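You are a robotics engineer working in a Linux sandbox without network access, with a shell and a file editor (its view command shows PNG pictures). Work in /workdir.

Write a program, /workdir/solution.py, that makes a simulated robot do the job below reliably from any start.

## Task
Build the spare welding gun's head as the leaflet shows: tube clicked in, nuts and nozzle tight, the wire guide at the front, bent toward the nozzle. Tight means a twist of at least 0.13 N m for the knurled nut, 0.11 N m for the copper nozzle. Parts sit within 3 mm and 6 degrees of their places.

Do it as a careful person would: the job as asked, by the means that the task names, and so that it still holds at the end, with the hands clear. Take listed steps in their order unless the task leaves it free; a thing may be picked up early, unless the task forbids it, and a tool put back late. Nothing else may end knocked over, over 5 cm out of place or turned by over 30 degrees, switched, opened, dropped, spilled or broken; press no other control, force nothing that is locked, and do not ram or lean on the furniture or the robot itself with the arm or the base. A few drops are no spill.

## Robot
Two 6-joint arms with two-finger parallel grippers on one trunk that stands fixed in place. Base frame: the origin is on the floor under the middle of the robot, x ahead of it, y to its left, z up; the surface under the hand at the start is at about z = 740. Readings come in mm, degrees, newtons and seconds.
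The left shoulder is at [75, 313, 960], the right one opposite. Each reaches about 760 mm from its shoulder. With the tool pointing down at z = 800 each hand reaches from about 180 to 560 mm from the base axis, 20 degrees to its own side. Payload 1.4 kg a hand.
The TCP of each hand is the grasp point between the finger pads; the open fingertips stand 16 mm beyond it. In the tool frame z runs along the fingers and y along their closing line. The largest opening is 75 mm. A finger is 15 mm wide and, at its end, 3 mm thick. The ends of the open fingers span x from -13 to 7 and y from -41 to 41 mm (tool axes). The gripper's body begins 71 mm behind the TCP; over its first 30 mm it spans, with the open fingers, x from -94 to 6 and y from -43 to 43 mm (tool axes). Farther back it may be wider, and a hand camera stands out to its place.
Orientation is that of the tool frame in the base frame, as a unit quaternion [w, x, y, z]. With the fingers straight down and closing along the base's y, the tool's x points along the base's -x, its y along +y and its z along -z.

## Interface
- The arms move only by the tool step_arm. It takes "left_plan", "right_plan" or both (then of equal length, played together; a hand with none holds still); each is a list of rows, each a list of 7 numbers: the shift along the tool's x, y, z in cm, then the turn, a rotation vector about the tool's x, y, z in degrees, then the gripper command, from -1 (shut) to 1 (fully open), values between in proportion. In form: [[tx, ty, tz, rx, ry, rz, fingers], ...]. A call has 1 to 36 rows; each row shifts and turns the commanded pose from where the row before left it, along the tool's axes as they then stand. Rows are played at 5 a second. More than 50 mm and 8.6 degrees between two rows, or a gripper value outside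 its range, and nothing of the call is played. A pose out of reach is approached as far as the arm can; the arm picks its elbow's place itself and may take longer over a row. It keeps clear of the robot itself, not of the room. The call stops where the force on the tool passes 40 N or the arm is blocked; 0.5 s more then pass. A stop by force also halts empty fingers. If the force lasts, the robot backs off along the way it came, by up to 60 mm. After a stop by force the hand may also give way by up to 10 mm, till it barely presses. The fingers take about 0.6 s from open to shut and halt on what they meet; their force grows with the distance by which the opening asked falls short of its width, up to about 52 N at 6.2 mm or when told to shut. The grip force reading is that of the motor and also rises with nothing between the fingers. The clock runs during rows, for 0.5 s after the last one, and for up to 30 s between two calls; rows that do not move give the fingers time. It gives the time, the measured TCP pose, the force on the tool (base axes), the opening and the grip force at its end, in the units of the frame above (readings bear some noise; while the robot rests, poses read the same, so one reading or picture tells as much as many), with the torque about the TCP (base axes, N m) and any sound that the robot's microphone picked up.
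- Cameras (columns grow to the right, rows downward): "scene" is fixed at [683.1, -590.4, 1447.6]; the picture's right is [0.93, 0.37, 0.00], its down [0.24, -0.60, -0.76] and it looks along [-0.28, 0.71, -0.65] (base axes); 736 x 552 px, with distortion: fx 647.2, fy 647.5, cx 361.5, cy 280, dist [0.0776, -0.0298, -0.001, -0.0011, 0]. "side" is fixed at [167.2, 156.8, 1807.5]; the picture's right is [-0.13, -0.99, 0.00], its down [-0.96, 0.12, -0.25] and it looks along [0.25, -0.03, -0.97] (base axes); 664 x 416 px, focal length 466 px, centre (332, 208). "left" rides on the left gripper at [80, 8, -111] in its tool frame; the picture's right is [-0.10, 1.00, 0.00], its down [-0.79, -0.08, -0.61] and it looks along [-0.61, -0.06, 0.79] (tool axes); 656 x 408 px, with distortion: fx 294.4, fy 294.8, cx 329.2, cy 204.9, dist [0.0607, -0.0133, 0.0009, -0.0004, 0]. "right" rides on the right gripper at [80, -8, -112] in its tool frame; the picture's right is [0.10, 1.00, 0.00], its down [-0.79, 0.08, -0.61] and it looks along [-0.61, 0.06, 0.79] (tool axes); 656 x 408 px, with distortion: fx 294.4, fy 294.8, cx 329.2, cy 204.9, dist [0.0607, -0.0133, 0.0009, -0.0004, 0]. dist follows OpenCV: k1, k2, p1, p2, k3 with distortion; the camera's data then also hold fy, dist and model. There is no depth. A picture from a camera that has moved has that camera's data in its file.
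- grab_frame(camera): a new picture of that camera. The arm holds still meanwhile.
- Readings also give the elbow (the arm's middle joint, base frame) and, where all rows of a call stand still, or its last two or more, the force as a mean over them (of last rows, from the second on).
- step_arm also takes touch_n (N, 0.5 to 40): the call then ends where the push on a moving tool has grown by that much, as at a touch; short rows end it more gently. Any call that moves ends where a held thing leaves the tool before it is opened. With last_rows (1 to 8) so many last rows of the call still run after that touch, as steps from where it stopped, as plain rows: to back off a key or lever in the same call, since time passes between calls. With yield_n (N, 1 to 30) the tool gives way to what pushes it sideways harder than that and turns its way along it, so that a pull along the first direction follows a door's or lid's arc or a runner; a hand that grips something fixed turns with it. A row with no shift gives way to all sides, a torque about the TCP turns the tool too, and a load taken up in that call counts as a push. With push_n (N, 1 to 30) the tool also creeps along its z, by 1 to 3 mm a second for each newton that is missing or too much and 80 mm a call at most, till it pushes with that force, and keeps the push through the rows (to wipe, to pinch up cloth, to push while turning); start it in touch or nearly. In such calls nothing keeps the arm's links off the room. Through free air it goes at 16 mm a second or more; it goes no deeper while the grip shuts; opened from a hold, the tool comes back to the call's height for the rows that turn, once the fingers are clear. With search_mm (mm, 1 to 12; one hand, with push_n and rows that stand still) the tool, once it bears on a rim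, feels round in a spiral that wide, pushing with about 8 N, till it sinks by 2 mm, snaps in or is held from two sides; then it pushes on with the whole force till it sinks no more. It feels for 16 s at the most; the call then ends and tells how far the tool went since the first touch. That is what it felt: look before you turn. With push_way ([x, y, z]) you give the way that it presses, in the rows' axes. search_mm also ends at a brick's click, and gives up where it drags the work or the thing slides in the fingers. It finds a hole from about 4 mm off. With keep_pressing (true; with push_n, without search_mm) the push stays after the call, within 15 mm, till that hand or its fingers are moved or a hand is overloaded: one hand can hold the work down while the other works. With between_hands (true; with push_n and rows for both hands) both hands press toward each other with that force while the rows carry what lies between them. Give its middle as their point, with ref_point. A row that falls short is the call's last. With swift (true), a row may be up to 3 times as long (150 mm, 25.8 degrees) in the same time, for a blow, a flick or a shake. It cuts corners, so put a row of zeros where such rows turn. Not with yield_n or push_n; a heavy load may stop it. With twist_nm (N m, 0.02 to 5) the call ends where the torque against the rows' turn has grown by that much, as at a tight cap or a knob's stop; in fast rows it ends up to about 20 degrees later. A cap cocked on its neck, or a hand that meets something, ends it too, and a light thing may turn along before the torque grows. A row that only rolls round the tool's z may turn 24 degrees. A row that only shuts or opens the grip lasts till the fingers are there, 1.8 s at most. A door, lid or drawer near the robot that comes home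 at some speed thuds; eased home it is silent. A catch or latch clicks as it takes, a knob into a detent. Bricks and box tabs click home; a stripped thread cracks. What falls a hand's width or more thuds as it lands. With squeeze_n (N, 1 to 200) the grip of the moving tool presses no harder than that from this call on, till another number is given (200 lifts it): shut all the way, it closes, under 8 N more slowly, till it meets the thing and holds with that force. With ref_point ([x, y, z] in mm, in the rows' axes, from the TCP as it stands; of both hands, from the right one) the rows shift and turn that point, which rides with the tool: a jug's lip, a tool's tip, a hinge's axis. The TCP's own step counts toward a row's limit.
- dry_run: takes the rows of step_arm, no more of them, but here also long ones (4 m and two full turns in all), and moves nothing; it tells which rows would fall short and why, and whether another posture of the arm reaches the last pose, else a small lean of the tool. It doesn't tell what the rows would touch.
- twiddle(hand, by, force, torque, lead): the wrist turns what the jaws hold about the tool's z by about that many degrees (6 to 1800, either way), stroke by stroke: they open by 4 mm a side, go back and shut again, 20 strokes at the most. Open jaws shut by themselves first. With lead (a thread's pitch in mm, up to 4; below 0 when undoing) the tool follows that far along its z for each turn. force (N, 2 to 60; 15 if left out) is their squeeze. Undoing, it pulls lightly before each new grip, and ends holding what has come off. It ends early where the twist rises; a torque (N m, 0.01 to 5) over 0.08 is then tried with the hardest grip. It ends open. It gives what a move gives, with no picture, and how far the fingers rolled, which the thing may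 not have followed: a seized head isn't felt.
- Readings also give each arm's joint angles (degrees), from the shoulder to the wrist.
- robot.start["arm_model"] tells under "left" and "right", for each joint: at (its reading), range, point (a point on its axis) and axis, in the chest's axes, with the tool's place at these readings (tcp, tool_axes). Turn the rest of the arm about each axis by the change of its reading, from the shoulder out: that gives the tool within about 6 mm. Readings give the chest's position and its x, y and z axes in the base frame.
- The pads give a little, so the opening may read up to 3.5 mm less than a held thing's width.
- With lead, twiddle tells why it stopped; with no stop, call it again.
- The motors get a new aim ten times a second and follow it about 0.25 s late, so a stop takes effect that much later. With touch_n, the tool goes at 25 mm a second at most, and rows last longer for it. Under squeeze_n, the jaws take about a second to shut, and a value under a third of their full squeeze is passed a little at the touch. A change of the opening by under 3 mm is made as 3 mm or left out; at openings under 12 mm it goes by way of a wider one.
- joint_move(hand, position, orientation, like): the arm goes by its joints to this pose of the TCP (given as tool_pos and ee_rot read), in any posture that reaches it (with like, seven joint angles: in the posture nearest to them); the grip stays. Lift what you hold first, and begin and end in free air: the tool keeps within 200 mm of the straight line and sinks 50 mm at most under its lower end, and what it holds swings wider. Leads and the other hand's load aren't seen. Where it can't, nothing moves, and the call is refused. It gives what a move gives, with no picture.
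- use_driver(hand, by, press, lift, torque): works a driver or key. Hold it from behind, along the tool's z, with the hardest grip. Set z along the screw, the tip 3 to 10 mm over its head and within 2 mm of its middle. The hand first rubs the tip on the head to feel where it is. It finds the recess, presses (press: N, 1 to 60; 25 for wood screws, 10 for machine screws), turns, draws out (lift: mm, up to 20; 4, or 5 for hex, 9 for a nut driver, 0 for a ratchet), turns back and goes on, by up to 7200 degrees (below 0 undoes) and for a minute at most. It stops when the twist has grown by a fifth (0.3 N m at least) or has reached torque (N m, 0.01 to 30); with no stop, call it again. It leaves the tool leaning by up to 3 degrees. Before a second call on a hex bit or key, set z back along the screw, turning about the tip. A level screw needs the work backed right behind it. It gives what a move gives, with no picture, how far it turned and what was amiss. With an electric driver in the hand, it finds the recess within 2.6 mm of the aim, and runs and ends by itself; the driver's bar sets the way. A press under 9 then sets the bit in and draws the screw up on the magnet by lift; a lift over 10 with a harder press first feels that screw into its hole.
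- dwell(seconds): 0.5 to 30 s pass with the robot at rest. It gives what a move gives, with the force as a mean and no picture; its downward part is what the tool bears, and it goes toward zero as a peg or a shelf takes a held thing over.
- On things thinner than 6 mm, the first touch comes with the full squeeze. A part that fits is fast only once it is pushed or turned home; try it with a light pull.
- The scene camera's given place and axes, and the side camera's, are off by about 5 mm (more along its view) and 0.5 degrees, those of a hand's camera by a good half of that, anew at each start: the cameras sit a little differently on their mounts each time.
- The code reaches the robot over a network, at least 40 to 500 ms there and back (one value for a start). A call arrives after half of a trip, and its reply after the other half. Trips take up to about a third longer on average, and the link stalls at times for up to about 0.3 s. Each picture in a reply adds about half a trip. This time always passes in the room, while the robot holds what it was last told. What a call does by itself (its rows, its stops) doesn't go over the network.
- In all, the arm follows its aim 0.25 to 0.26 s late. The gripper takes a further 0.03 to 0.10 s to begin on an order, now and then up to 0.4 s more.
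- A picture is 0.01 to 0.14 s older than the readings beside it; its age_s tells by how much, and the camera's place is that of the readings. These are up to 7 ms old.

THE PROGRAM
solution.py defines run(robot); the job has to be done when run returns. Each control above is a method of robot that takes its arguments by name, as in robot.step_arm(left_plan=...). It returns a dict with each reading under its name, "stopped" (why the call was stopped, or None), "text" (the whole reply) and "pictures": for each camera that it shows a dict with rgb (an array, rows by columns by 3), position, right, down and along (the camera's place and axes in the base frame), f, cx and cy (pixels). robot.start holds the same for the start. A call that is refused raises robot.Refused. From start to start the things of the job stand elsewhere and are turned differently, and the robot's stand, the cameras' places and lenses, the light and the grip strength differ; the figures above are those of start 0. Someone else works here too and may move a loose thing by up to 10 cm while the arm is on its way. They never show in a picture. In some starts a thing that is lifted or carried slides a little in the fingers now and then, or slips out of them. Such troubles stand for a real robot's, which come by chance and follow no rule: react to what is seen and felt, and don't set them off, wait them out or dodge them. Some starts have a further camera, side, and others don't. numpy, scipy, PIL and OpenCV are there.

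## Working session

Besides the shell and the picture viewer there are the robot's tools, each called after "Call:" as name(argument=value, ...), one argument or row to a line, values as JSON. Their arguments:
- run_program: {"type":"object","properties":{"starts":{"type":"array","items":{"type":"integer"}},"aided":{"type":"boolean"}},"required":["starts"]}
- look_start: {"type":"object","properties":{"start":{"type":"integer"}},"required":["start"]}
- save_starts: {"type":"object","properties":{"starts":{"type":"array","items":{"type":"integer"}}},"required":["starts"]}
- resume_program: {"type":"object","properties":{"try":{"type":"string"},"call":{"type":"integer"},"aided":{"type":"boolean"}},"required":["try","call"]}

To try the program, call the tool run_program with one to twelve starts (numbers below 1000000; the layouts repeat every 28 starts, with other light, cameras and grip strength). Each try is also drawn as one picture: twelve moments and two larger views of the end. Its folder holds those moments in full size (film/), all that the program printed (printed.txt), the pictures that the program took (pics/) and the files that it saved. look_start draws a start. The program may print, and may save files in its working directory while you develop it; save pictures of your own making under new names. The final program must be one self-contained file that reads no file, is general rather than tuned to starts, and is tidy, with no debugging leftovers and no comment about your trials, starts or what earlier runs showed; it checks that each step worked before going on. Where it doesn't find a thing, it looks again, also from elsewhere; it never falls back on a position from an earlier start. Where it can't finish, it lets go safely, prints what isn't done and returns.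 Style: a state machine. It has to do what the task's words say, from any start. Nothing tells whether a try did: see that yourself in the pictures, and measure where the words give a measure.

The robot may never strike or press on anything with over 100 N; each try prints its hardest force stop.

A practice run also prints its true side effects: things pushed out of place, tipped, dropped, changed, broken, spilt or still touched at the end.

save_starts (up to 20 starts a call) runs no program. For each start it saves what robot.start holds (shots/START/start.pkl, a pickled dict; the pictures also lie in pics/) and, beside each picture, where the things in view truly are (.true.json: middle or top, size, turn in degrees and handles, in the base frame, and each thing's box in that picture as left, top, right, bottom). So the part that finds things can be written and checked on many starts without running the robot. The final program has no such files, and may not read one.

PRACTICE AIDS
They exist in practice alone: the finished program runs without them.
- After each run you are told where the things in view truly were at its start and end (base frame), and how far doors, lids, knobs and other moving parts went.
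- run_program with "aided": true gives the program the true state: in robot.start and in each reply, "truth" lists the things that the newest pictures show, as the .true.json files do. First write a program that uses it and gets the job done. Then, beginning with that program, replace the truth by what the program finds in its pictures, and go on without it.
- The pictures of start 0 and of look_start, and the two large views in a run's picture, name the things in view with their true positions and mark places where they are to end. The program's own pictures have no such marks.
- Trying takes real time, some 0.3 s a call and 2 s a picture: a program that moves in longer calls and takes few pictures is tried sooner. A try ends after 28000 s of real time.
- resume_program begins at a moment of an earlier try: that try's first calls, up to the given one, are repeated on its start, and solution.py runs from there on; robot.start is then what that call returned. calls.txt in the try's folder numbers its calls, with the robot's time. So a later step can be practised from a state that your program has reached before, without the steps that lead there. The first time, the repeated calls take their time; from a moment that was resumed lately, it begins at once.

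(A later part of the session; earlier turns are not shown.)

```bash
cd /workdir; cat src/a_geometry.py src/b_shapes.py
```

```text
"""Builds the welding gun's head as its leaflet shows.

Everything is planned in the gun's frame: origin on the table under the head, x toward the grip,
y toward the back, z up (mm, degrees). The hand cameras are matched to edge models of the gun and
of the parts; each match also refines a model of the arms' errors. A state machine (class Job)
takes the parts one by one through finding, picking, fitting, fastening and checking.
"""
import contextlib
import math

import cv2
import numpy as np
from scipy.spatial import ConvexHull, cKDTree
from scipy.spatial.transform import Rotation

# ---------------------------------------------------------------------------------------------
# Poses and arm kinematics
# ---------------------------------------------------------------------------------------------

RAD = math.pi / 180
EX, EY, EZ = np.eye(3)
HANDS = ("left", "right")
SIDE = {"left": 1, "right": -1}
JOINT_RANGE = np.array([[-148, 173], [-88, 118], [24, 175], [-88, 88], [20, 160], [-118, 118]], float)
SHOULDER = np.array([60.0, 300.0, 960.0])
UPPER_ARM, FOREARM, WRIST_LINK = 264.0, np.array([-60.0, 0.0, 245.0]), 74.0
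WRIST_TO_TCP = np.array([44.0, 0.0, 166.3])
FULL_GAP = 75.0


def shift(x=0.0, y=0.0, z=0.0):
    """Translation; arrays give an array of poses."""
    T = np.zeros(np.broadcast(x, y, z).shape + (4, 4)) + np.eye(4)
    T[..., 0, 3], T[..., 1, 3], T[..., 2, 3] = x, y, z
    return T


def turn(axis, degrees):
    """Rotation about axis 0, 1 or 2; an array of angles gives an array of poses."""
    a = np.asarray(degrees, float) * RAD
    i, j = (axis + 1) % 3, (axis + 2) % 3
    T = np.zeros(a.shape + (4, 4))
    T[..., 3, 3] = T[..., axis, axis] = 1
    T[..., i, i] = T[..., j, j] = np.cos(a)
    T[..., j, i] = np.sin(a)
    T[..., i, j] = -T[..., j, i]
    return T


def inverse(T):
    out = np.zeros(T.shape)
    Rt = np.swapaxes(T[..., :3, :3], -1, -2)
    out[..., :3, :3] = Rt
    out[..., :3, 3] = -(Rt @ T[..., :3, 3:])[..., 0]
    out[..., 3, 3] = 1
    return out


def apply(T, points):
    points = np.asarray(points)
    if points.ndim == 1:
        return T[..., :3, :3] @ points + T[..., :3, 3]
    return points @ np.swapaxes(T[..., :3, :3], -1, -2) + T[..., None, :3, 3]


def twist(v):
    """Pose from a shift (mm) and a rotation vector (degrees)."""
    T = shift(*v[:3])
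    T[:3, :3] = Rotation.from_rotvec(np.asarray(v[3:]) * RAD).as_matrix()
    return T


def untwist(T):
    return np.r_[T[:3, 3], Rotation.from_matrix(T[:3, :3]).as_rotvec() / RAD]


def adjoint(T):
    """Carries a small twist from the frame T into its parent's."""
    A = np.zeros((6, 6))
    A[:3, :3] = A[3:, 3:] = T[:3, :3]
    A[:3, 3:] = np.cross(T[:3, 3], T[:3, :3].T).T * RAD
    return A


def blend(A, B, share):
    return A @ twist(untwist(inverse(A) @ B) * share)


def norm(v):
    return np.linalg.norm(v, axis=-1)


def within(points, corners, margin):
    """Which points lie in the box around the corners."""
    return ((points > corners.min(0) - margin) & (points < corners.max(0) + margin)).all(-1)


def lean(T):
    """Angle between a pose's z axis and the vertical."""
    return np.arccos(np.clip(T[..., 2, 2], -1, 1)) / RAD


def azimuth_of(v):
    return math.degrees(math.atan2(v[1], v[0]))


def heading(T):
    return math.degrees(math.atan2(T[1, 0] - T[0, 1], T[0, 0] + T[1, 1]))


def tool_axes(azimuth, tilt):
    """Fingers pointing down and, by tilt, toward azimuth; the camera trails behind them."""
    return turn(2, azimuth) @ turn(1, 180 - np.asarray(tilt, float))


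def arm_foot(hand):
    return shift(*(SHOULDER * [1, SIDE[hand], 1]))


def camera_mount(hand):
    right, along = np.array([-0.097 * SIDE[hand], 0.9953, 0]), np.array([-0.6085, -0.0593 * SIDE[hand], 0.7913])
    T = shift(80, 7.8 * SIDE[hand], -111.4)
    T[:3, :3] = Rotation.from_matrix(np.c_[right, np.cross(along, right), along]).as_matrix()
    return T


def links(hand, q, flaws=(np.eye(4),) * 7):
    """Poses after each of the six joints, and of the TCP, in the arm's own frame."""
    s = SIDE[hand]
    steps = (turn(2, -s * q[..., 0]), shift(x=20) @ turn(1, q[..., 1]), shift(z=UPPER_ARM) @ turn(1, q[..., 2]),
             shift(*FOREARM) @ turn(1, q[..., 3]), shift(z=WRIST_LINK) @ turn(0, s * (90 - q[..., 4])),
             turn(2, -s * q[..., 5]), shift(*WRIST_TO_TCP))
    poses = [np.eye(4)]
    for step, flaw in zip(steps, flaws):
        poses.append(poses[-1] @ step @ flaw)
    return poses[1:]


def joints_for(hand, T):
    """Joint angles for TCP poses in the arm's own frame; out of reach the elbow comes out straight."""
    s = SIDE[hand]
    W = apply(T, -WRIST_TO_TCP)
    swing = np.arctan2(W[..., 1], W[..., 0]) / RAD
    R = turn(2, -swing) @ T
    yaw = np.arccos(np.clip(-s * R[..., 1, 2], -1, 1)) / RAD
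    pitch = np.arctan2(R[..., 0, 2], R[..., 2, 2]) / RAD % 360
    U = inverse(turn(1, pitch) @ turn(0, -s * (yaw - 90))) @ R
    roll = -s * np.arctan2(U[..., 1, 0], U[..., 0, 0]) / RAD
    out = np.hypot(W[..., 0], W[..., 1]) - 20 - WRIST_LINK * np.sin(pitch * RAD)
    up = W[..., 2] - WRIST_LINK * np.cos(pitch * RAD)
    a, b = UPPER_ARM, norm(FOREARM)
    bend = np.arccos(np.clip((out ** 2 + up ** 2 - a * a - b * b) / (2 * a * b), -1, 1))
    shoulder = (np.arctan2(out, up) - np.arctan2(b * np.sin(bend), a + b * np.cos(bend))) / RAD
    elbow = (bend - math.atan2(FOREARM[0], FOREARM[2])) / RAD
    return np.stack([-s * swing, shoulder, elbow, pitch - shoulder - elbow, yaw, roll], -1)


def joint_room(q):
    """Degrees left to the nearest joint limit; the elbow's count half, as it straightens quickly."""
    room = np.minimum(q - JOINT_RANGE[:, 0], JOINT_RANGE[:, 1] - q)
    return (room * [1, 1, 0.5, 1, 1, 1]).min(-1)


# ---------------------------------------------------------------------------------------------
# Shapes: convex solids (for hiding, colour and clearance) and the edges that pictures show
# ---------------------------------------------------------------------------------------------

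class Solid:
    def __init__(self, corners, colour):
        hull = ConvexHull(corners)
        self.corners, self.colour = np.asarray(corners, float), colour
        self.faces = self.corners[hull.simplices]
        self.normals = hull.equations[:, :3]
        self.planes = hull.equations[np.unique(hull.equations.round(3), axis=0, return_index=True)[1]]
        self.centre = (self.corners.min(0) + self.corners.max(0)) / 2
        self.radius = norm(self.corners - self.centre).max()

    def distance(self, points):
        return (points @ self.planes[:, :3].T + self.planes[:, 3]).max(-1)

    def cuts(self, points, eye, grow, start):
        """Whether the solid lies on the way from each point to the eye, from start (mm) on."""
        way = eye - points
        way /= norm(way)[:, None]
        hit = norm(np.cross(self.centre - points, way)) < self.radius + max(grow, 0)
        near = np.flatnonzero(hit)
        height = points[near] @ self.planes[:, :3].T + self.planes[:, 3] - grow
        rate = way[near] @ self.planes[:, :3].T + 1e-9
        at = -height / rate
        enter = np.maximum(np.where(rate < 0, at, -np.inf).max(1), start)
        leave = np.minimum(np.where(rate > 0, at, np.inf).min(1), norm(eye - points[near]))
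        hit[near] = enter < leave
        return hit


class Shape:
    """An edge sample holds: point, tangent, the normals of its two faces, rounding, kind.
    Kind 0 is a fixed edge; kinds -1 and 1 are the two outlines of a cone, which follow the eye."""

    def __init__(self):
        self.solids = []
        self.samples = np.zeros((0, 14))
        self._skin = None

    def _add(self, points, tangent, n1, n2, rounding=0.0, kind=0):
        rows = np.zeros((len(points), 14))
        rows[:, :3], rows[:, 3:6], rows[:, 6:9], rows[:, 9:12] = points, tangent, n1, n2
        rows[:, 12], rows[:, 13] = rounding, kind
        self.samples = np.vstack([self.samples, rows])

    def line(self, a, b, n1, n2=None, rounding=0.0):
        a, b = np.array(a, float), np.array(b, float)
        length = norm(b - a)
        end = min(1.5 / length, 0.3)
        share = np.linspace(end, 1 - end, max(2, round(1.8 * math.sqrt(length))))
        self._add(a + share[:, None] * (b - a), (b - a) / length, n1, n1 if n2 is None else n2, rounding)

    def outline(self, corners, normal):
        for i, corner in enumerate(corners):
            self.line(corner, corners[i - 1], normal)

    def square(self, centre, half):
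        self.outline([np.array(centre) + [a * half, b * half, 0] for a, b in ((1, 1), (-1, 1), (-1, -1), (1, -1))], EZ)

    def circle(self, centre, radius, up=1, slope=None, at=np.eye(4)):
        a = np.linspace(0, 2 * math.pi, round(8 + 2 * radius), endpoint=False)
        out = np.c_[np.cos(a), np.sin(a), 0 * a]
        R = at[:3, :3]
        side = up * EZ if slope is None else (out + slope * EZ) / math.hypot(1, slope)
        self._add(apply(at, centre + radius * out), np.cross(EZ, out) @ R.T, up * R[:, 2], side @ R.T)

    def block(self, low, high, colour, at=np.eye(4)):
        corners = [[x, y, z] for x in (low[0], high[0]) for y in (low[1], high[1]) for z in (low[2], high[2])]
        self.solids.append(Solid(apply(at, corners), colour))

    def box_edges(self, low, high, rounding=0.0, skip=(), at=np.eye(4)):
        ends = {-1: np.array(low, float) + rounding, 1: np.array(high, float) - rounding}
        for k in range(3):
            i, j = (k + 1) % 3, (k + 2) % 3
            for a, b in ((1, 1), (-1, 1), (-1, -1), (1, -1)):
                if (i, a) in skip or (j, b) in skip:
                    continue
                start = ends[-1].copy()
                start[i], start[j] = ends[a][i], ends[b][j]
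                stop = start.copy()
                stop[k] = ends[1][k]
                self.line(apply(at, start), apply(at, stop), a * at[:3, i], b * at[:3, j], rounding)

    def box(self, low, high, colour, rounding=0.0, skip=(), at=np.eye(4)):
        self.block(np.array(low) + 0.3 * rounding, np.array(high) - 0.3 * rounding, colour, at)
        self.box_edges(low, high, rounding, skip, at)

    def rod(self, z0, z1, r0, r1, colour, at=np.eye(4)):
        a = np.linspace(0, 2 * math.pi, 16, endpoint=False)
        rings = [np.c_[r * np.cos(a), r * np.sin(a), z + 0 * a] for z, r in ((z0, r0), (z1, r1))]
        self.solids.append(Solid(apply(at, np.vstack(rings)), colour))

    def cone(self, z0, z1, r0, r1, colour, rims=(True, True), at=np.eye(4)):
        self.rod(z0, z1, r0, r1, colour, at)
        slope = (r0 - r1) / (z1 - z0)
        for shown, z, r, up in zip(rims, (z0, z1), (r0, r1), (-1, 1)):
            if shown:
                self.circle(z * EZ, r, up, slope, at)
        share = np.linspace(0, 1, round(2 + 2.5 * math.sqrt(z1 - z0)))[1:-1]
        for kind in (-1, 1):
            self._add(apply(at, np.outer(z0 + share * (z1 - z0), EZ)), at[:3, 2], slope * EX, 0,
                      r0 + share * (r1 - r0), kind)

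    def edges(self, eye):
        """Points and tangents of the edges that face the eye."""
        P, T, n1, n2 = (self.samples[:, i:i + 3] for i in (0, 3, 6, 9))
        r, kind = self.samples[:, 12], self.samples[:, 13]
        sight = eye - P
        along = (sight * T).sum(1)
        across = sight - along[:, None] * T
        far = norm(across) + 1e-9
        across /= far[:, None]
        aside = np.cross(T, across)
        sight /= norm(sight)[:, None]
        f1, f2 = (n1 * sight).sum(1), (n2 * sight).sum(1)
        outer = (f1 > 0) != (f2 > 0)
        seen = (np.maximum(f1, f2) > 0.1) & (outer | ((r < 1.01) & (np.minimum(f1, f2) > 0.08)))
        out = np.where(outer[:, None], aside * np.sign((aside * (n1 + n2)).sum(1))[:, None], (n1 + n2) * 0.707)
        cone = kind != 0
        cos = np.clip((r - n1[:, 0] * along) / far, -1, 1)
        seen[cone] = np.abs(cos[cone]) < 0.9
        out[cone] = (across * cos[:, None] + aside * (kind * np.sqrt(1 - cos ** 2))[:, None])[cone]
        tangent = T - np.where(cone, n1[:, 0], 0)[:, None] * out
        return (P + r[:, None] * out)[seen], tangent[seen]

    def hides(self, points, eye, grow=-0.2, start=0.4):
        hidden = np.zeros(len(points), bool)
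        for solid in self.solids:
            hidden |= solid.cuts(points, eye, grow, start)
        return hidden

    def distance(self, points):
        return np.min([solid.distance(points) for solid in self.solids], 0)

    def height(self, poses):
        return (poses[..., 2, :3] @ self.corners.T).min(-1) + poses[..., 2, 3]

    def clearance(self, poses, points, most):
        """For each pose of the shape, its distance from the nearest point, up to most."""
        corners, gaps = self.corners, np.full(len(poses), float(most))
        for first in range(0, len(poses), 40):
            some = poses[first:first + 40]
            near = points[within(points, apply(some, corners).reshape(-1, 3), most)]
            local = apply(inverse(some), near)
            which, close = np.nonzero(within(local, corners, most))
            np.minimum.at(gaps, first + which, self.distance(local[which, close]))
        return gaps

    @property
    def corners(self):
        return np.vstack([solid.corners for solid in self.solids])

    @property
    def skin(self):
        """Points strewn evenly over the surface, with their normals and colours."""
        if self._skin is None:
            rng = np.random.default_rng(0)
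            faces = np.vstack([s.faces for s in self.solids])
            normals = np.vstack([s.normals for s in self.solids])
            colours = np.array([s.colour for s in self.solids for _ in s.faces])
            area = norm(np.cross(faces[:, 1] - faces[:, 0], faces[:, 2] - faces[:, 0]))
            pick = rng.choice(len(faces), 500, p=area / area.sum())
            points = (faces[pick] * rng.dirichlet([1, 1, 1], len(pick))[:, :, None]).sum(1)
            bare = self.distance(points + 0.2 * normals[pick]) > 0
            self._skin = points[bare], normals[pick][bare], colours[pick][bare]
        return self._skin


SEAT, STUD_X, STUD_TOP = 82.0, 26.0, 148.0
SOCKET_Y, LEAFLET_WIDTH = -36.0, 420.0
BLOCK_TOP, TUBE_IN_BLOCK, WIRE_IN_BLOCK = 26.0, (0, -35, 8), (0, 35, 8)
FOOT, FAR_END = (2, -1), (1, 1)


def gun_shape():
    s = Shape()
    s.box((-60, -50, 0), (60, 50, 7.7), "dark")
    for a in (-1, 1):
        for b in (-1, 1):
            s.circle(np.array([50 * a, 40 * b, 9.3]), 4.5)
        s.block((-34, 20 * a, 8), (34, 32 * a, 41.5), "dark")
        s.line((-32, 20 * a, 41.5), (32, 20 * a, 41.5), EZ)
        s.cone(SEAT, STUD_TOP - 2.5, 2.45, 2.45, "grey", (False, False), shift(x=a * STUD_X))
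        s.rod(STUD_TOP - 2.5, STUD_TOP, 2.45, 1.3, "grey", shift(x=a * STUD_X))
    s.box((-36, -20, 8), (36, 20, SEAT), "grey", 3.3, [FOOT])
    s.circle((SEAT + 0.2) * EZ, 11.0)
    s.outline([(-21.3, -20.1, 53.9), (-6.7, -20.1, 53.9), (-14, -20.1, 69)], -EY)
    grip = shift(36, 0, 70.5) @ turn(1, 11.3)
    s.block((-3, -15.5, -38), (109, 15.5, 1), "grey", grip)
    s.box((16, -5.85, -3), (45.8, 5.85, 7.2), "dark", 1.5, [FOOT], grip)
    s.rod(109, 123, 13, 13, "dark", grip @ shift(z=-19.4) @ turn(1, 90))
    return s


def plate_shape(colour, height, boss=False):
    s = Shape()
    s.box((-36, -20, 0), (36, 20, height), colour, 0.5)
    for z, up in ((height, 1), (0, -1)):
        for a in (-1, 1):
            s.circle(np.array([a * STUD_X, 0, z]), 2.95, up)
        if not boss:
            s.circle(z * EZ, 10.9, up)
    if boss:
        s.box((-9.5, -9.5, height - 0.5), (9.5, 9.5, 24), colour, 0.5, [FOOT])
        s.circle(24 * EZ, 6.25)
    return s


def nut_shape():
    s = Shape()
    s.cone(0, 9.5, 6, 6, "dark", (True, False))
    s.cone(9.5, 20.9, 9.9, 9.9, "dark")
    s.circle(20.9 * EZ, 2.7)
    s.circle(0 * EZ, 2.7, -1)
    return s


def tube_shape():
    s = Shape()
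    s.cone(0, 18, 6, 6, "grey", (True, False))
    s.cone(18, 63, 7.5, 7.5, "grey")
    s.cone(63, 71, 4.45, 4.45, "grey", (False, True))
    return s


def guide_arm_shape():
    s = Shape()
    for quarter in range(4):
        s.block((10.2, -13.75, 0), (13.75, 13.75, 11.8), "brass", turn(2, 90 * quarter))
    s.box_edges((-13.75, -13.75, 0), (13.75, 13.75, 11.8), 0.5)
    s.box((-8.85, -45.1, 0), (8.85, -13.7, 11.8), "brass", 0.5, [FAR_END])
    s.square((0, 0, 11.8), 10.2)
    s.square((0, SOCKET_Y, 11.8), 4.5)
    return s


def nozzle_shape():
    s = Shape()
    s.cone(0, 14, 10.9, 10.9, "copper")
    s.cone(14, 36, 10, 4, "copper", (False, True))
    s.circle(0 * EZ, 5.3, -1)
    return s


def wire_guide_shape():
    s = Shape()
    s.box((-3.9, -3.9, 0.8), (3.9, 3.9, 18.2), "brass", 0.3, [(2, 1)])
    s.box((-6.45, -6.45, 18), (6.45, 6.45, 43.8), "brass", 0.8)
    s.cone(43.8, 69, 2.8, 2.8, "copper", (False, False))
    s.cone(0, 40, 2.8, 2.8, "copper", (False, True), shift(z=69) @ turn(0, -32))
    return s


def block_shape():
    s = Shape()
    s.box((-21.9, -60, 0), (21.9, 60, BLOCK_TOP - 0.2), "wood")
    return s


def stand_shape():
    """The tube and the wire guide as far as they stand out of their block."""
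    s = Shape()
    for part, offset in ((tube_shape(), TUBE_IN_BLOCK), (wire_guide_shape(), WIRE_IN_BLOCK)):
        s.solids += [Solid(solid.corners + offset, solid.colour) for solid in part.solids[1:]]
        samples = part.samples + np.pad(offset, (0, 11))
        s.samples = np.vstack([s.samples, samples[samples[:, 2] >= BLOCK_TOP]])
    return s


def leaflet_shape():
    """The sheet, with the origin at the middle of its lower edge."""
    s = Shape()
    s.block((-LEAFLET_WIDTH / 2, 0, 0), (LEAFLET_WIDTH / 2, 3, 297), "white", turn(0, -27))
    return s


def platform_shape():
    """The shelf on which the arms stand, in the robot's base frame."""
    s = Shape()
    s.block((-100, -432, 826), (165, 432, 868), "dark")
    return s


FINGER_FRONT, FINGER_TIP = 6.5, 16.0
FINGER_CUTS = ((FINGER_TIP, -6, 2.8), (0, -25, 5), (-14, -39, 9.5), (-35, -70, 16), (-47, -95, 21), (-71, -95, 21))


def finger_shape(side):
    """One finger in the tool's frame, its pad in the plane y = 0."""
    s = Shape()
    cuts = [[(x, y, z) for x in (back, FINGER_FRONT) for y in (0, side * thick)] for z, back, thick in FINGER_CUTS]
    s.solids = [Solid(a + b, "dark") for a, b in zip(cuts, cuts[1:])]
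    return s


def open_jaws_shape():
    """The outline of the open fingers as their own camera sees it."""
    s = Shape()
    for side in (-1, 1):
        for path in ([(6.5, 2.15, 14.5), (6.5, 6.95, -13), (6.5, 18.35, -40)], [(-8.4, 0, 14), (-42.9, 2.6, -17)]):
            path = [(x, side * (FULL_GAP / 2 + y), z) for x, y, z in path]
            for a, b in zip(path, path[1:]):
                s.line(a, b, EX)
    return s


def palm_shape():
    s = Shape()
    s.block((-94, -43, -92), (6, 43, -60), "dark")
    s.block((-96, -30, -200), (-14, 30, -92), "dark")
    return s


def camera_shape():
    s = Shape()
    s.block((-14, -12, -129), (85, 12, -115), "dark")
    s.block((-12, -21, -24), (12, 21, 1), "dark", shift(80, 0, -111.4) @ turn(1, -37.5))
    return s


def wrist_shape():
    s = Shape()
    s.block((-102, -32, 40), (32, 32, 108), "dark")
    return s


def forearm_shape():
    s = Shape()
    s.block((-95, -40, 60), (-25, 40, 280), "white")
    return s
```

```bash
cd /workdir; cat src/c_vision.py src/d_world.py
```

```text
# ---------------------------------------------------------------------------------------------
# Pictures: colours, edges, and the fit of a shape to them
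# ---------------------------------------------------------------------------------------------

GAMMA = 2.2


def ramp(x, zero, one):
    return np.clip((x - zero) / (one - zero), 0, 1)


def colour_maps(rgb):
    """How much each pixel looks like each material, judged against the table's wood."""
    logs = np.log(cv2.GaussianBlur(rgb.astype(np.float32), (0, 0), 0.9) + 6)
    tones = np.dstack([logs[..., 0] - logs[..., 1], logs[..., 2] - logs[..., 1], logs.mean(2)])
    wood = (np.abs(tones[..., 0] - 0.2) < 0.17) & (np.abs(tones[..., 1] + 0.42) < 0.16) & (tones[..., 2] > 3.9)
    tones -= np.median(tones[wood], 0) if wood.sum() > 2000 else (0.2, -0.41, 4.8)
    red, blue, light = np.moveaxis(tones, 2, 0)
    plain = ramp(red, -0.55, -0.42) * ramp(red, 0.15, 0.0) * ramp(blue, 0.72, 0.58)
    return {
        "green": ramp(red, -0.4, -0.65) * ramp(blue, 0.45, 0.25),
        "blue": ramp(red, -0.35, -0.55) * ramp(blue, 0.4, 0.6),
        "red": ramp(red, 0.5, 0.7) * ramp(blue, -0.45, -0.3),
        "copper": ramp(red, 0.1, 0.22) * ramp(red, 0.85, 0.7) * ramp(blue, 0.1, 0.0),
        "brass": ramp(blue, -0.08, -0.2) * ramp(red, 0.32, 0.22) * ramp(red, -0.25, -0.12),
        "grey": plain * ramp(blue, 0.08, 0.17) * ramp(light, -0.8, -0.55),
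        "dark": plain * ramp(blue, -0.05, 0.08) * ramp(light, -0.25, -0.55),
        "white": plain * ramp(red, -0.24, -0.18) * ramp(blue, 0.12, 0.2) * ramp(light, -0.1, 0.1),
        "wood": ramp(np.abs(red), 0.16, 0.1) * ramp(np.abs(blue), 0.17, 0.1) * ramp(light, -1.2, -0.9),
    }


class Picture:
    """Works in the camera's frame. Its screens are (shape, pose) pairs that may stand in the way."""

    def __init__(self, data):
        self.rgb = data["rgb"]
        self.size = np.array(self.rgb.shape[1::-1])
        self.focal = np.array([data["f"], data.get("fy", data["f"])])
        self.centre = np.array([data["cx"], data["cy"]]) - 0.5
        self.dist = np.array(data.get("dist", np.zeros(5)), float)
        self.light = cv2.GaussianBlur((self.rgb.astype(np.float32) / 128) ** GAMMA * 128, (0, 0), 0.6)
        self.colours = colour_maps(self.rgb)
        self.screens = []

    def pixels(self, points):
        flat = np.clip(points[..., :2] / np.maximum(points[..., 2:], 1), -1.7, 1.7)
        x, y = flat[..., 0], flat[..., 1]
        k1, k2, p1, p2, k3 = self.dist
        r = x * x + y * y
        gain = 1 + r * (k1 + r * (k2 + r * k3))
        return np.stack([x * gain + 2 * p1 * x * y + p2 * (r + 2 * x * x),
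                         y * gain + p1 * (r + 2 * y * y) + 2 * p2 * x * y], -1) * self.focal + self.centre

    def rays(self, pixels):
        rays = np.c_[(pixels - self.centre) / self.focal, np.ones(len(pixels))]
        for _ in range(5):
            rays[:, :2] += 0.9 * (pixels - self.pixels(rays)) / self.focal
        return rays

    def shows(self, shape, pose, points):
        """Which points of the shape are in the picture with nothing in front of them."""
        spots = apply(pose, points)
        seen = (spots[:, 2] > 30) & (np.abs(self.pixels(spots) - self.size / 2) < self.size / 2 - 5).all(1)
        seen[seen] = ~shape.hides(points[seen], inverse(pose)[:3, 3])
        for screen, place in self.screens:
            back = inverse(place)
            seen[seen] = ~screen.hides(apply(back, spots[seen]), back[:3, 3], 1.0, 2.5)
        return seen

    def edge_offsets(self, pixels, normals, reach):
        """The strongest edges across each pixel: how far along the normal, and how clear (0 to 1)."""
        steps = np.arange(-reach - 1.5, reach + 1.51, 0.5)
        profile = 0
        for aside in (-1, 0, 1):
            line = (pixels + aside * normals[:, ::-1] * [-1, 1])[:, None] + steps[:, None] * normals[:, None]
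            profile += cv2.remap(self.light, line.astype(np.float32), None, cv2.INTER_CUBIC,
                                 borderMode=cv2.BORDER_REPLICATE) / 3
        rise = profile[:, 2:] - profile[:, :-2]
        mean = rise.mean(2)
        slope = np.sqrt(mean ** 2 + 1.5 * ((rise - mean[..., None]) ** 2).sum(2))
        a, b, c = slope[:, :-2], slope[:, 1:-1], slope[:, 2:]
        contrast = b / GAMMA / (np.maximum(profile[:, 2:-2].mean(2), 4) / 128) ** (1 - 1 / GAMMA)
        contrast *= (b >= a) & (b > c)
        offsets = steps[2:-2] + 0.25 * (a - c) / np.minimum(a - 2 * b + c, -1e-6)
        best = np.argsort(-contrast, 1)[:, :2 + int(reach / 3)]
        return np.take_along_axis(offsets, best, 1), ramp(np.take_along_axis(contrast, best, 1), 2, 9)

    def edge_model(self, shape, pose):
        """Pixels and normals of the visible edges, and how they move with a twist of the shape."""
        points, tangents = shape.edges(inverse(pose)[:3, 3])
        seen = self.shows(shape, pose, points)
        points, tangents = points[seen], tangents[seen]
        pixels = self.pixels(apply(pose, points))
        rates = np.stack([self.pixels(apply(pose, points + 0.1 * e)) - pixels for e in np.eye(3)], 1) * 10
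        along = np.einsum("ni,nij->nj", tangents, rates)
        normals = along[:, ::-1] * [-1, 1] / (norm(along)[:, None] + 1e-9)
        pull = np.einsum("nij,nj->ni", rates, normals)
        long = norm(along) > 0.25 * norm(pull)
        return pixels[long], normals[long], np.c_[pull, np.cross(points, pull) * RAD][long]

    def colour_share(self, shape, pose):
        """The share of the visible surface that has the shape's colour."""
        points, normals, colours = shape.skin
        sight = inverse(pose)[:3, 3] - points
        facing = (normals * sight).sum(1) / norm(sight)
        seen = (facing > 0.1) & self.shows(shape, pose, points + 0.3 * normals)
        x, y = self.pixels(apply(pose, points[seen])).round().astype(int).T
        likeness = np.array([self.colours[c][j, i] for c, i, j in zip(colours[seen], x, y)])
        return likeness @ facing[seen] / facing[seen].sum() if seen.any() else 0.0

    def silhouette(self, solids, pose, size, corner=(0, 0)):
        mask = np.zeros(size[::-1], np.uint8)
        for solid in solids:
            spots = apply(pose, solid.corners)
            if spots[:, 2].min() > 5:
                outline = cv2.convexHull(((self.pixels(spots) - corner) * 8).astype(np.int32))
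                cv2.fillConvexPoly(mask, outline, 1, cv2.LINE_8, 3)
        return mask


class Match:
    """The fit of a shape's edges to a picture, from a guess of its pose and that guess's covariance."""

    NOISE, STARTS = 0.6, 240

    def __init__(self, picture, shape, guess, spread):
        self.pose, self.samples, self.quality = guess, 0, 0.0
        self.firmness, self.pull = np.zeros((6, 6)), np.zeros(6)
        prior = np.linalg.inv(spread)
        rng = np.random.default_rng(1)
        for narrowing in (1.0, 0.25, 0.0, 0.0):
            pixels, normals, rates = picture.edge_model(shape, self.pose)
            if len(pixels) < 8:
                return
            blur = narrowing * np.sqrt(np.einsum("ni,ij,nj->n", rates, spread, rates)).mean()
            offsets, clear = picture.edge_offsets(pixels, normals, round(min(2 + 3 * blur, 30)))
            starts = rng.multivariate_normal(np.zeros(6), spread, 1 + int(self.STARTS * min(blur / 3, 1)))
            starts[0] = 0
            home = untwist(inverse(self.pose) @ guess)
            step, weights, aims = self._descend(rates, offsets, clear, narrowing * starts, home, prior, blur)
            self.pose = self.pose @ twist(step)
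        self.samples, self.quality = len(pixels), weights.mean()
        weights = weights / self.NOISE ** 2
        self.firmness = rates.T @ (rates * weights[:, None])
        self.pull = rates.T @ (weights * (aims - rates @ step))

    def _descend(self, rates, offsets, clear, steps, home, prior, blur):
        squares = (rates[:, :, None] * rates[:, None]).reshape(-1, 36)
        for width in np.geomspace(min(0.7 + 0.5 * blur, 3.5), 0.6, 7):
            near = clear * np.exp(-0.5 * ((offsets - (steps @ rates.T)[..., None]) / width) ** 2)
            found = near.sum(2)
            weights = found / (found + 0.12)
            aims = (near * offsets).sum(2) / (found + 1e-12)
            away = steps - home
            score = 0.5 * np.log1p(found / 0.25).sum(1) - 0.5 * ((away @ prior) * away).sum(1)
            keep = np.argsort(-score)[:1 + int(0.6 * len(steps))]
            weights, aims = weights[keep], aims[keep]
            trust = weights / max(width, self.NOISE) ** 2
            steps = np.linalg.solve((trust @ squares).reshape(-1, 6, 6) + prior,
                                    ((trust * aims) @ rates + prior @ home)[..., None])[..., 0]
        return steps[0], weights[0], aims[0]


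# ---------------------------------------------------------------------------------------------
# The estimate of the room: one Kalman filter over the arms' errors and the things' poses
# ---------------------------------------------------------------------------------------------

TABLE_HEIGHT = 740.0
FINGERS, PALM, OPEN_JAWS = {side: finger_shape(side) for side in (-1, 1)}, palm_shape(), open_jaws_shape()


def variances(*sigmas):
    return np.diag(np.square(np.array(sigmas, float)))


class Node:
    """An uncertain pose; span names its six numbers in the filter."""

    def __init__(self, pose, span):
        self.pose, self.span = pose, span


class Belief:
    def __init__(self):
        self.cov, self.nodes = np.zeros((0, 0)), []

    def add(self, pose, cov):
        self.cov = np.pad(self.cov, (0, 6))
        self.nodes.append(Node(pose, slice(len(self.cov) - 6, len(self.cov))))
        self.reset(self.nodes[-1], pose, cov)
        return self.nodes[-1]

    def reset(self, node, pose, cov):
        self.fade(node, 0.0, cov)
        node.pose = pose

    def fade(self, node, keep, cov):
        self.cov[node.span] *= keep
        self.cov[:, node.span] *= keep
        self.cov[node.span, node.span] += (1 - keep ** 2) * cov

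    def loosen(self, node, cov):
        self.cov[node.span, node.span] += cov

    def rates(self, chain):
        """The twist of a chain's end, in the gun's frame, for each number of the filter."""
        rates = np.zeros((6, len(self.cov)))
        for node, pose in chain:
            rates[:, node.span] = adjoint(pose)
        return rates

    def fuse(self, relation, pose, firmness, pull):
        """Takes in a measured pose; relation() gives its expected value and that value's rates."""
        moved = np.zeros(len(self.cov))
        for _ in range(3):
            expected, rates = relation()
            gap = untwist(inverse(pose) @ expected) - rates @ moved
            gain = self.cov @ rates.T @ np.linalg.inv(np.eye(6) + firmness @ rates @ self.cov @ rates.T)
            step = gain @ (pull - firmness @ gap) - moved
            for node in self.nodes:
                node.pose = node.pose @ twist(step[node.span])
            moved += step
        self.cov -= gain @ firmness @ rates @ self.cov
        self.cov = (self.cov + self.cov.T) / 2


class ArmModel:
    """Where the tool and its camera truly are for given joint readings."""

    SWAY, PLAY = variances(0.7, 0.9, 0.7, 0.13, 0.13, 0.13), variances(3, 3, 3, 1.2, 1.2, 1.2)

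    def __init__(self, hand, belief, base):
        self.hand, self.belief, self.base = hand, belief, base
        self.foot = belief.add(arm_foot(hand), variances(4, 4, 4, 0.6, 0.6, 0.6))
        self.flaws = []
        for axis, sigma in zip((2, 1, 1, 1, 0, 2), (1.2, 1.2, 1.5, 3.0, 1.5, 1.5)):
            self.flaws.append(belief.add(np.eye(4), variances(0.7, 0.4, 1.2, *np.where(np.arange(3) == axis, sigma, 0.15))))
        self.flaws.append(belief.add(np.eye(4), self.SWAY))
        self.mount = belief.add(camera_mount(hand), variances(2.5, 2.5, 4, 0.35, 0.35, 0.35))
        self.q, self.gap = None, FULL_GAP

    def follow(self, q, gap):
        """The part of the error that the joints don't explain, such as their play, changes as the arm moves."""
        if self.q is not None:
            keep = math.exp(-norm(q - self.q) / 30)
            sway = self.flaws[-1]
            sway.pose = blend(np.eye(4), sway.pose, keep)
            self.belief.fade(sway, min(keep, 0.8) if norm(q - self.q) > 0.3 else keep, self.SWAY)
        self.q, self.gap = q, gap

    def doubt(self):
        """Allows for a joint that has gone through its play."""
        self.belief.loosen(self.flaws[-1], self.PLAY)

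    def poses(self, q):
        foot = self.base.pose @ self.foot.pose
        return [foot @ pose for pose in links(self.hand, q, [flaw.pose for flaw in self.flaws])]

    def chain(self):
        return [(self.base, self.base.pose), (self.foot, self.base.pose @ self.foot.pose),
                *zip(self.flaws, self.poses(self.q))]

    def camera_chain(self):
        chain = self.chain()
        return chain + [(self.mount, chain[-1][1] @ self.mount.pose)]

    @property
    def tool(self):
        return self.poses(self.q)[-1]

    @property
    def camera(self):
        return self.tool @ self.mount.pose

    @property
    def home(self):
        """Where the arm's foot stands."""
        return (self.base.pose @ self.foot.pose)[:3, 3]

    def joints(self, tool, rounds=3):
        aim = inverse(self.base.pose @ self.foot.pose) @ tool
        for _ in range(rounds):
            aim = aim @ inverse(self.poses(joints_for(self.hand, aim))[-1]) @ tool
        return joints_for(self.hand, aim)

    def gripper(self, tool, gap):
        return [(PALM, tool)] + [(FINGERS[side], tool @ shift(y=side * gap / 2)) for side in FINGERS]


class Thing:
    """Rests are the ways it can lie on the table, each with the turn after which it looks the same."""

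    def __init__(self, name, shape, rests):
        self.name, self.shape, self.rests = name, shape, rests
        self.vivid = shape.solids[0].colour in ("green", "blue", "red")
        self.shiny = any(solid.colour in ("grey", "brass") for solid in shape.solids)
        self.node = None
        self.known = self.fitted = False
        self.holder = None

    def chain(self):
        if self.holder is None:
            return [(self.node, self.node.pose)]
        chain = self.holder.chain()
        return chain + [(self.node, chain[-1][1] @ self.node.pose)]

    @property
    def pose(self):
        return self.chain()[-1][1]


def on_table(pose, slide, spin, lift=0.2, tip=0.2):
    """Covariance, in a thing's own frame, of sliding and spinning on a level surface."""
    A = np.kron(np.eye(2), pose[:3, :3].T)
    return A @ variances(slide, slide, lift, tip, tip, spin) @ A.T


def in_hand(part, slide, swing, across=0.0, cant=0.0):
    """Covariance, in a held part's own frame, of sliding and swinging between the pads."""
    A = adjoint(inverse(part.node.pose))
    return A @ variances(slide, across, slide, cant, swing, cant) @ A.T


class View(Picture):
    """A picture of a hand's camera, tied to the estimate of the room."""

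    def __init__(self, data, arm, room):
        super().__init__(data)
        self.arm, self.room, self.belief = arm, room, room.belief

    def _screen_for(self, thing):
        bodies = self.room.screens(thing) + [body for arm in self.room.arms for body in arm.gripper(arm.tool, arm.gap)]
        back = inverse(self.arm.camera)
        self.screens = [(shape, back @ pose) for shape, pose in bodies]

    def _relation(self, chain):
        camera = self.arm.camera_chain()
        rates = self.belief.rates(chain) - self.belief.rates(camera)
        return inverse(camera[-1][1]) @ chain[-1][1], adjoint(inverse(chain[-1][1])) @ rates

    def _fuse(self, chain, match):
        """The edge samples share their errors, so they count for less than their number."""
        eye = inverse(match.pose)[:3, 3]
        floor = variances(0.12, 0.12, 0.12, 0.1, 0.1, 0.1)
        floor[:3, :3] += np.outer(eye, eye) * 0.003 ** 2
        soften = np.linalg.inv((1 + match.samples / 20) * np.eye(6) + match.firmness @ floor)
        self.belief.fuse(lambda: self._relation(chain()), match.pose, soften @ match.firmness, soften @ match.pull)

    def spread(self, chain):
        pose, rates = self._relation(chain)
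        return pose, 2.0 * rates @ self.belief.cov @ rates.T + variances(0.3, 0.3, 0.3, 0.2, 0.2, 0.2)

    def measure_jaws(self):
        self.screens = []
        match = Match(self, OPEN_JAWS, *self.spread(self.arm.chain()))
        if match.quality > 0.6:
            self._fuse(self.arm.chain, match)
        return match.quality > 0.6

    def showing(self, thing):
        """How many of the thing's edge samples the picture should show."""
        self._screen_for(thing)
        return len(self.edge_model(thing.shape, inverse(self.arm.camera) @ thing.pose)[0])

    def measure(self, thing, guess=None, least=0.55, jolt=None):
        """Refines the estimate with the thing's edges; false if it isn't where it is expected.
        Jolt is the covariance of a sudden shift, which is believed only if it fits clearly better."""
        self._screen_for(thing)
        pose, spread = guess or self.spread(thing.chain())
        calm = match = Match(self, thing.shape, pose, spread)
        if jolt is not None:
            jolted = Match(self, thing.shape, pose, spread + jolt)
            match = jolted if jolted.quality > calm.quality + 0.08 else calm
        if not self.accepts(thing, match, least):
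            return False
        if match is not calm:
            self.belief.loosen(thing.node, jolt)
        self._fuse(thing.chain, match)
        return True

    def accepts(self, thing, match, least):
        """On shiny metal, clear edges make up for a lack of colour."""
        colour = min(0.45, 2.5 * (0.82 - match.quality)) if thing.shiny else 0.4
        return match.samples >= 15 and match.quality >= least and self.colour_share(thing.shape, match.pose) >= colour

    def likeliest(self, thing, poses):
        """The pose near which the thing fits best; the first one is favoured."""
        self._screen_for(thing)
        back, spread = inverse(self.arm.camera), self.spread(thing.chain())[1]
        matches = [Match(self, thing.shape, back @ pose, spread) for pose in poses]
        merits = [match.quality * self.accepts(thing, match, 0.5) for match in matches]
        return poses[np.argmax(merits + 0.06 * (np.arange(len(poses)) == 0))]

    def on_level(self, pixels, height):
        camera = self.arm.camera
        rays = self.rays(np.atleast_2d(pixels)) @ camera[:3, :3].T
        return camera[:3, 3] + rays * (height - camera[2, 3]) / np.minimum(rays[:, 2:], -1e-3)

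    def _free(self):
        """The pixels in which no known thing can hide the one looked for."""
        hidden = np.zeros(self.size[::-1], np.uint8)
        for shape, pose in self.screens:
            hidden |= self.silhouette([s for s in shape.solids if s.colour != "wood"], pose, self.size)
        return 1 - cv2.dilate(hidden, np.ones((5, 5))).astype(np.float32)

    def _candidates(self, shape, rests):
        """Poses on the table whose outline covers a patch of the shape's colours, the best first."""
        free = self._free()
        maps = (free * np.max([self.colours[solid.colour] for solid in shape.solids], 0), free,
                free * (1 - np.maximum(self.colours["wood"], self.colours["brass"])))
        blobs = np.uint8(free * self.colours[shape.solids[0].colour] > 0.5)
        _, _, stats, centres = cv2.connectedComponentsWithStats(cv2.morphologyEx(blobs, cv2.MORPH_CLOSE, np.ones((3, 3))))
        found = []
        for area, centre in zip(stats[1:, cv2.CC_STAT_AREA], centres[1:]):
            covers = [c for rest in rests if area > 25 for c in self._covers(shape, *rest, area, centre, maps)]
            found += sorted(covers, key=lambda c: -c[0])[:3]
        return sorted((c for c in found if c[0] > 0.35), key=lambda c: -c[0])

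    def _covers(self, shape, rest, period, area, centre, maps):
        camera = self.arm.camera
        points, _, colours = shape.skin
        middle = apply(rest, points[colours == shape.solids[0].colour].mean(0))
        spot = self.on_level(centre, middle[2])[0]
        if norm(spot - camera[:3, 3]) > 750:
            return
        for yaw in np.arange(0, period, 12):
            pose = shift(*spot) @ turn(2, yaw) @ shift(*-middle) @ rest
            corners = self.pixels(apply(inverse(camera) @ pose, shape.corners))
            corner = np.floor(corners.min(0) - 6)
            size = np.ceil(corners.max(0) + 7 - corner).astype(int)
            mask = self.silhouette(shape.solids, inverse(camera) @ pose, size, corner)
            if size.max() > 600 or not 0.12 < area / (mask.sum() + 1) < 2.5:
                continue
            reach = 3 + size.max() // 5
            ring = cv2.dilate(mask, np.ones((11, 11))) - cv2.dilate(mask, np.ones((3, 3)))
            covered, shown, foreign = (
                cv2.matchTemplate(cv2.warpAffine(image, np.c_[np.eye(2), reach - corner], (size + 2 * reach).tolist()),
                                  np.float32(kernel / kernel.sum()), cv2.TM_CCORR)
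                for image, kernel in zip(maps, (mask, mask, ring)))
            _, best, _, place = cv2.minMaxLoc(covered / (0.7 * shown + 0.3) * (1 - 0.9 * foreign))
            best *= min(1, 1.5 * mask.sum() / area)
            yield best, shift(*self.on_level(centre + place - reach, middle[2])[0] - spot) @ pose

    def find(self, thing, rests, least=0.3):
        """Searches the table for a thing; gives its pose and the guess from which to measure it."""
        self._screen_for(thing)
        best, back = (least / 2 if thing.vivid else least, None), inverse(self.arm.camera)
        for cover, pose in self._candidates(thing.shape, rests)[:6]:
            eye = inverse(back @ pose)[:3, 3]
            spread = on_table(pose, 0.008 * norm(eye), 7, 1.5, 2.5)
            spread[:3, :3] += np.outer(eye, eye) * 0.02 ** 2
            match = Match(self, thing.shape, back @ pose, spread)
            merit = match.quality * cover * self.colour_share(thing.shape, match.pose)
            if match.samples >= 15 and match.quality > 0.62 and merit > best[0]:
                best = merit, (pose, (match.pose, spread / 9))
        return best[1]

    def find_sheet(self, sheet, width):
        """The pose of a sheet that stands on the table, from the line where white meets wood."""
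        self._screen_for(sheet)
        rim = (self._free() * self.colours["white"] > 0.5) & (cv2.dilate(self.colours["wood"], np.ones((5, 5))) > 0.8)
        spots = self.on_level(np.argwhere(rim)[:, ::-1], 0)[:, :2]
        spots = spots[norm(spots - self.arm.camera[:2, 3]) < 750]
        best = (60, None)
        for yaw in np.arange(-50, 51.0) if len(spots) else ():
            along, away = (spots @ turn(2, yaw)[:2, :2]).T
            counts, marks = np.histogram(away, np.arange(-1500, 1500, 3))
            line = marks[np.convolve(counts, np.ones(3), "same").argmax()] + 1.5
            on_line = np.sort(along[np.abs(away - line) < 5])
            if len(on_line) > best[0]:
                ends = on_line[[4, -5]]
                best = len(on_line), turn(2, yaw) @ shift(ends.mean(), line) if abs(np.ptp(ends) - width) < 35 else None
        return best[1]
```

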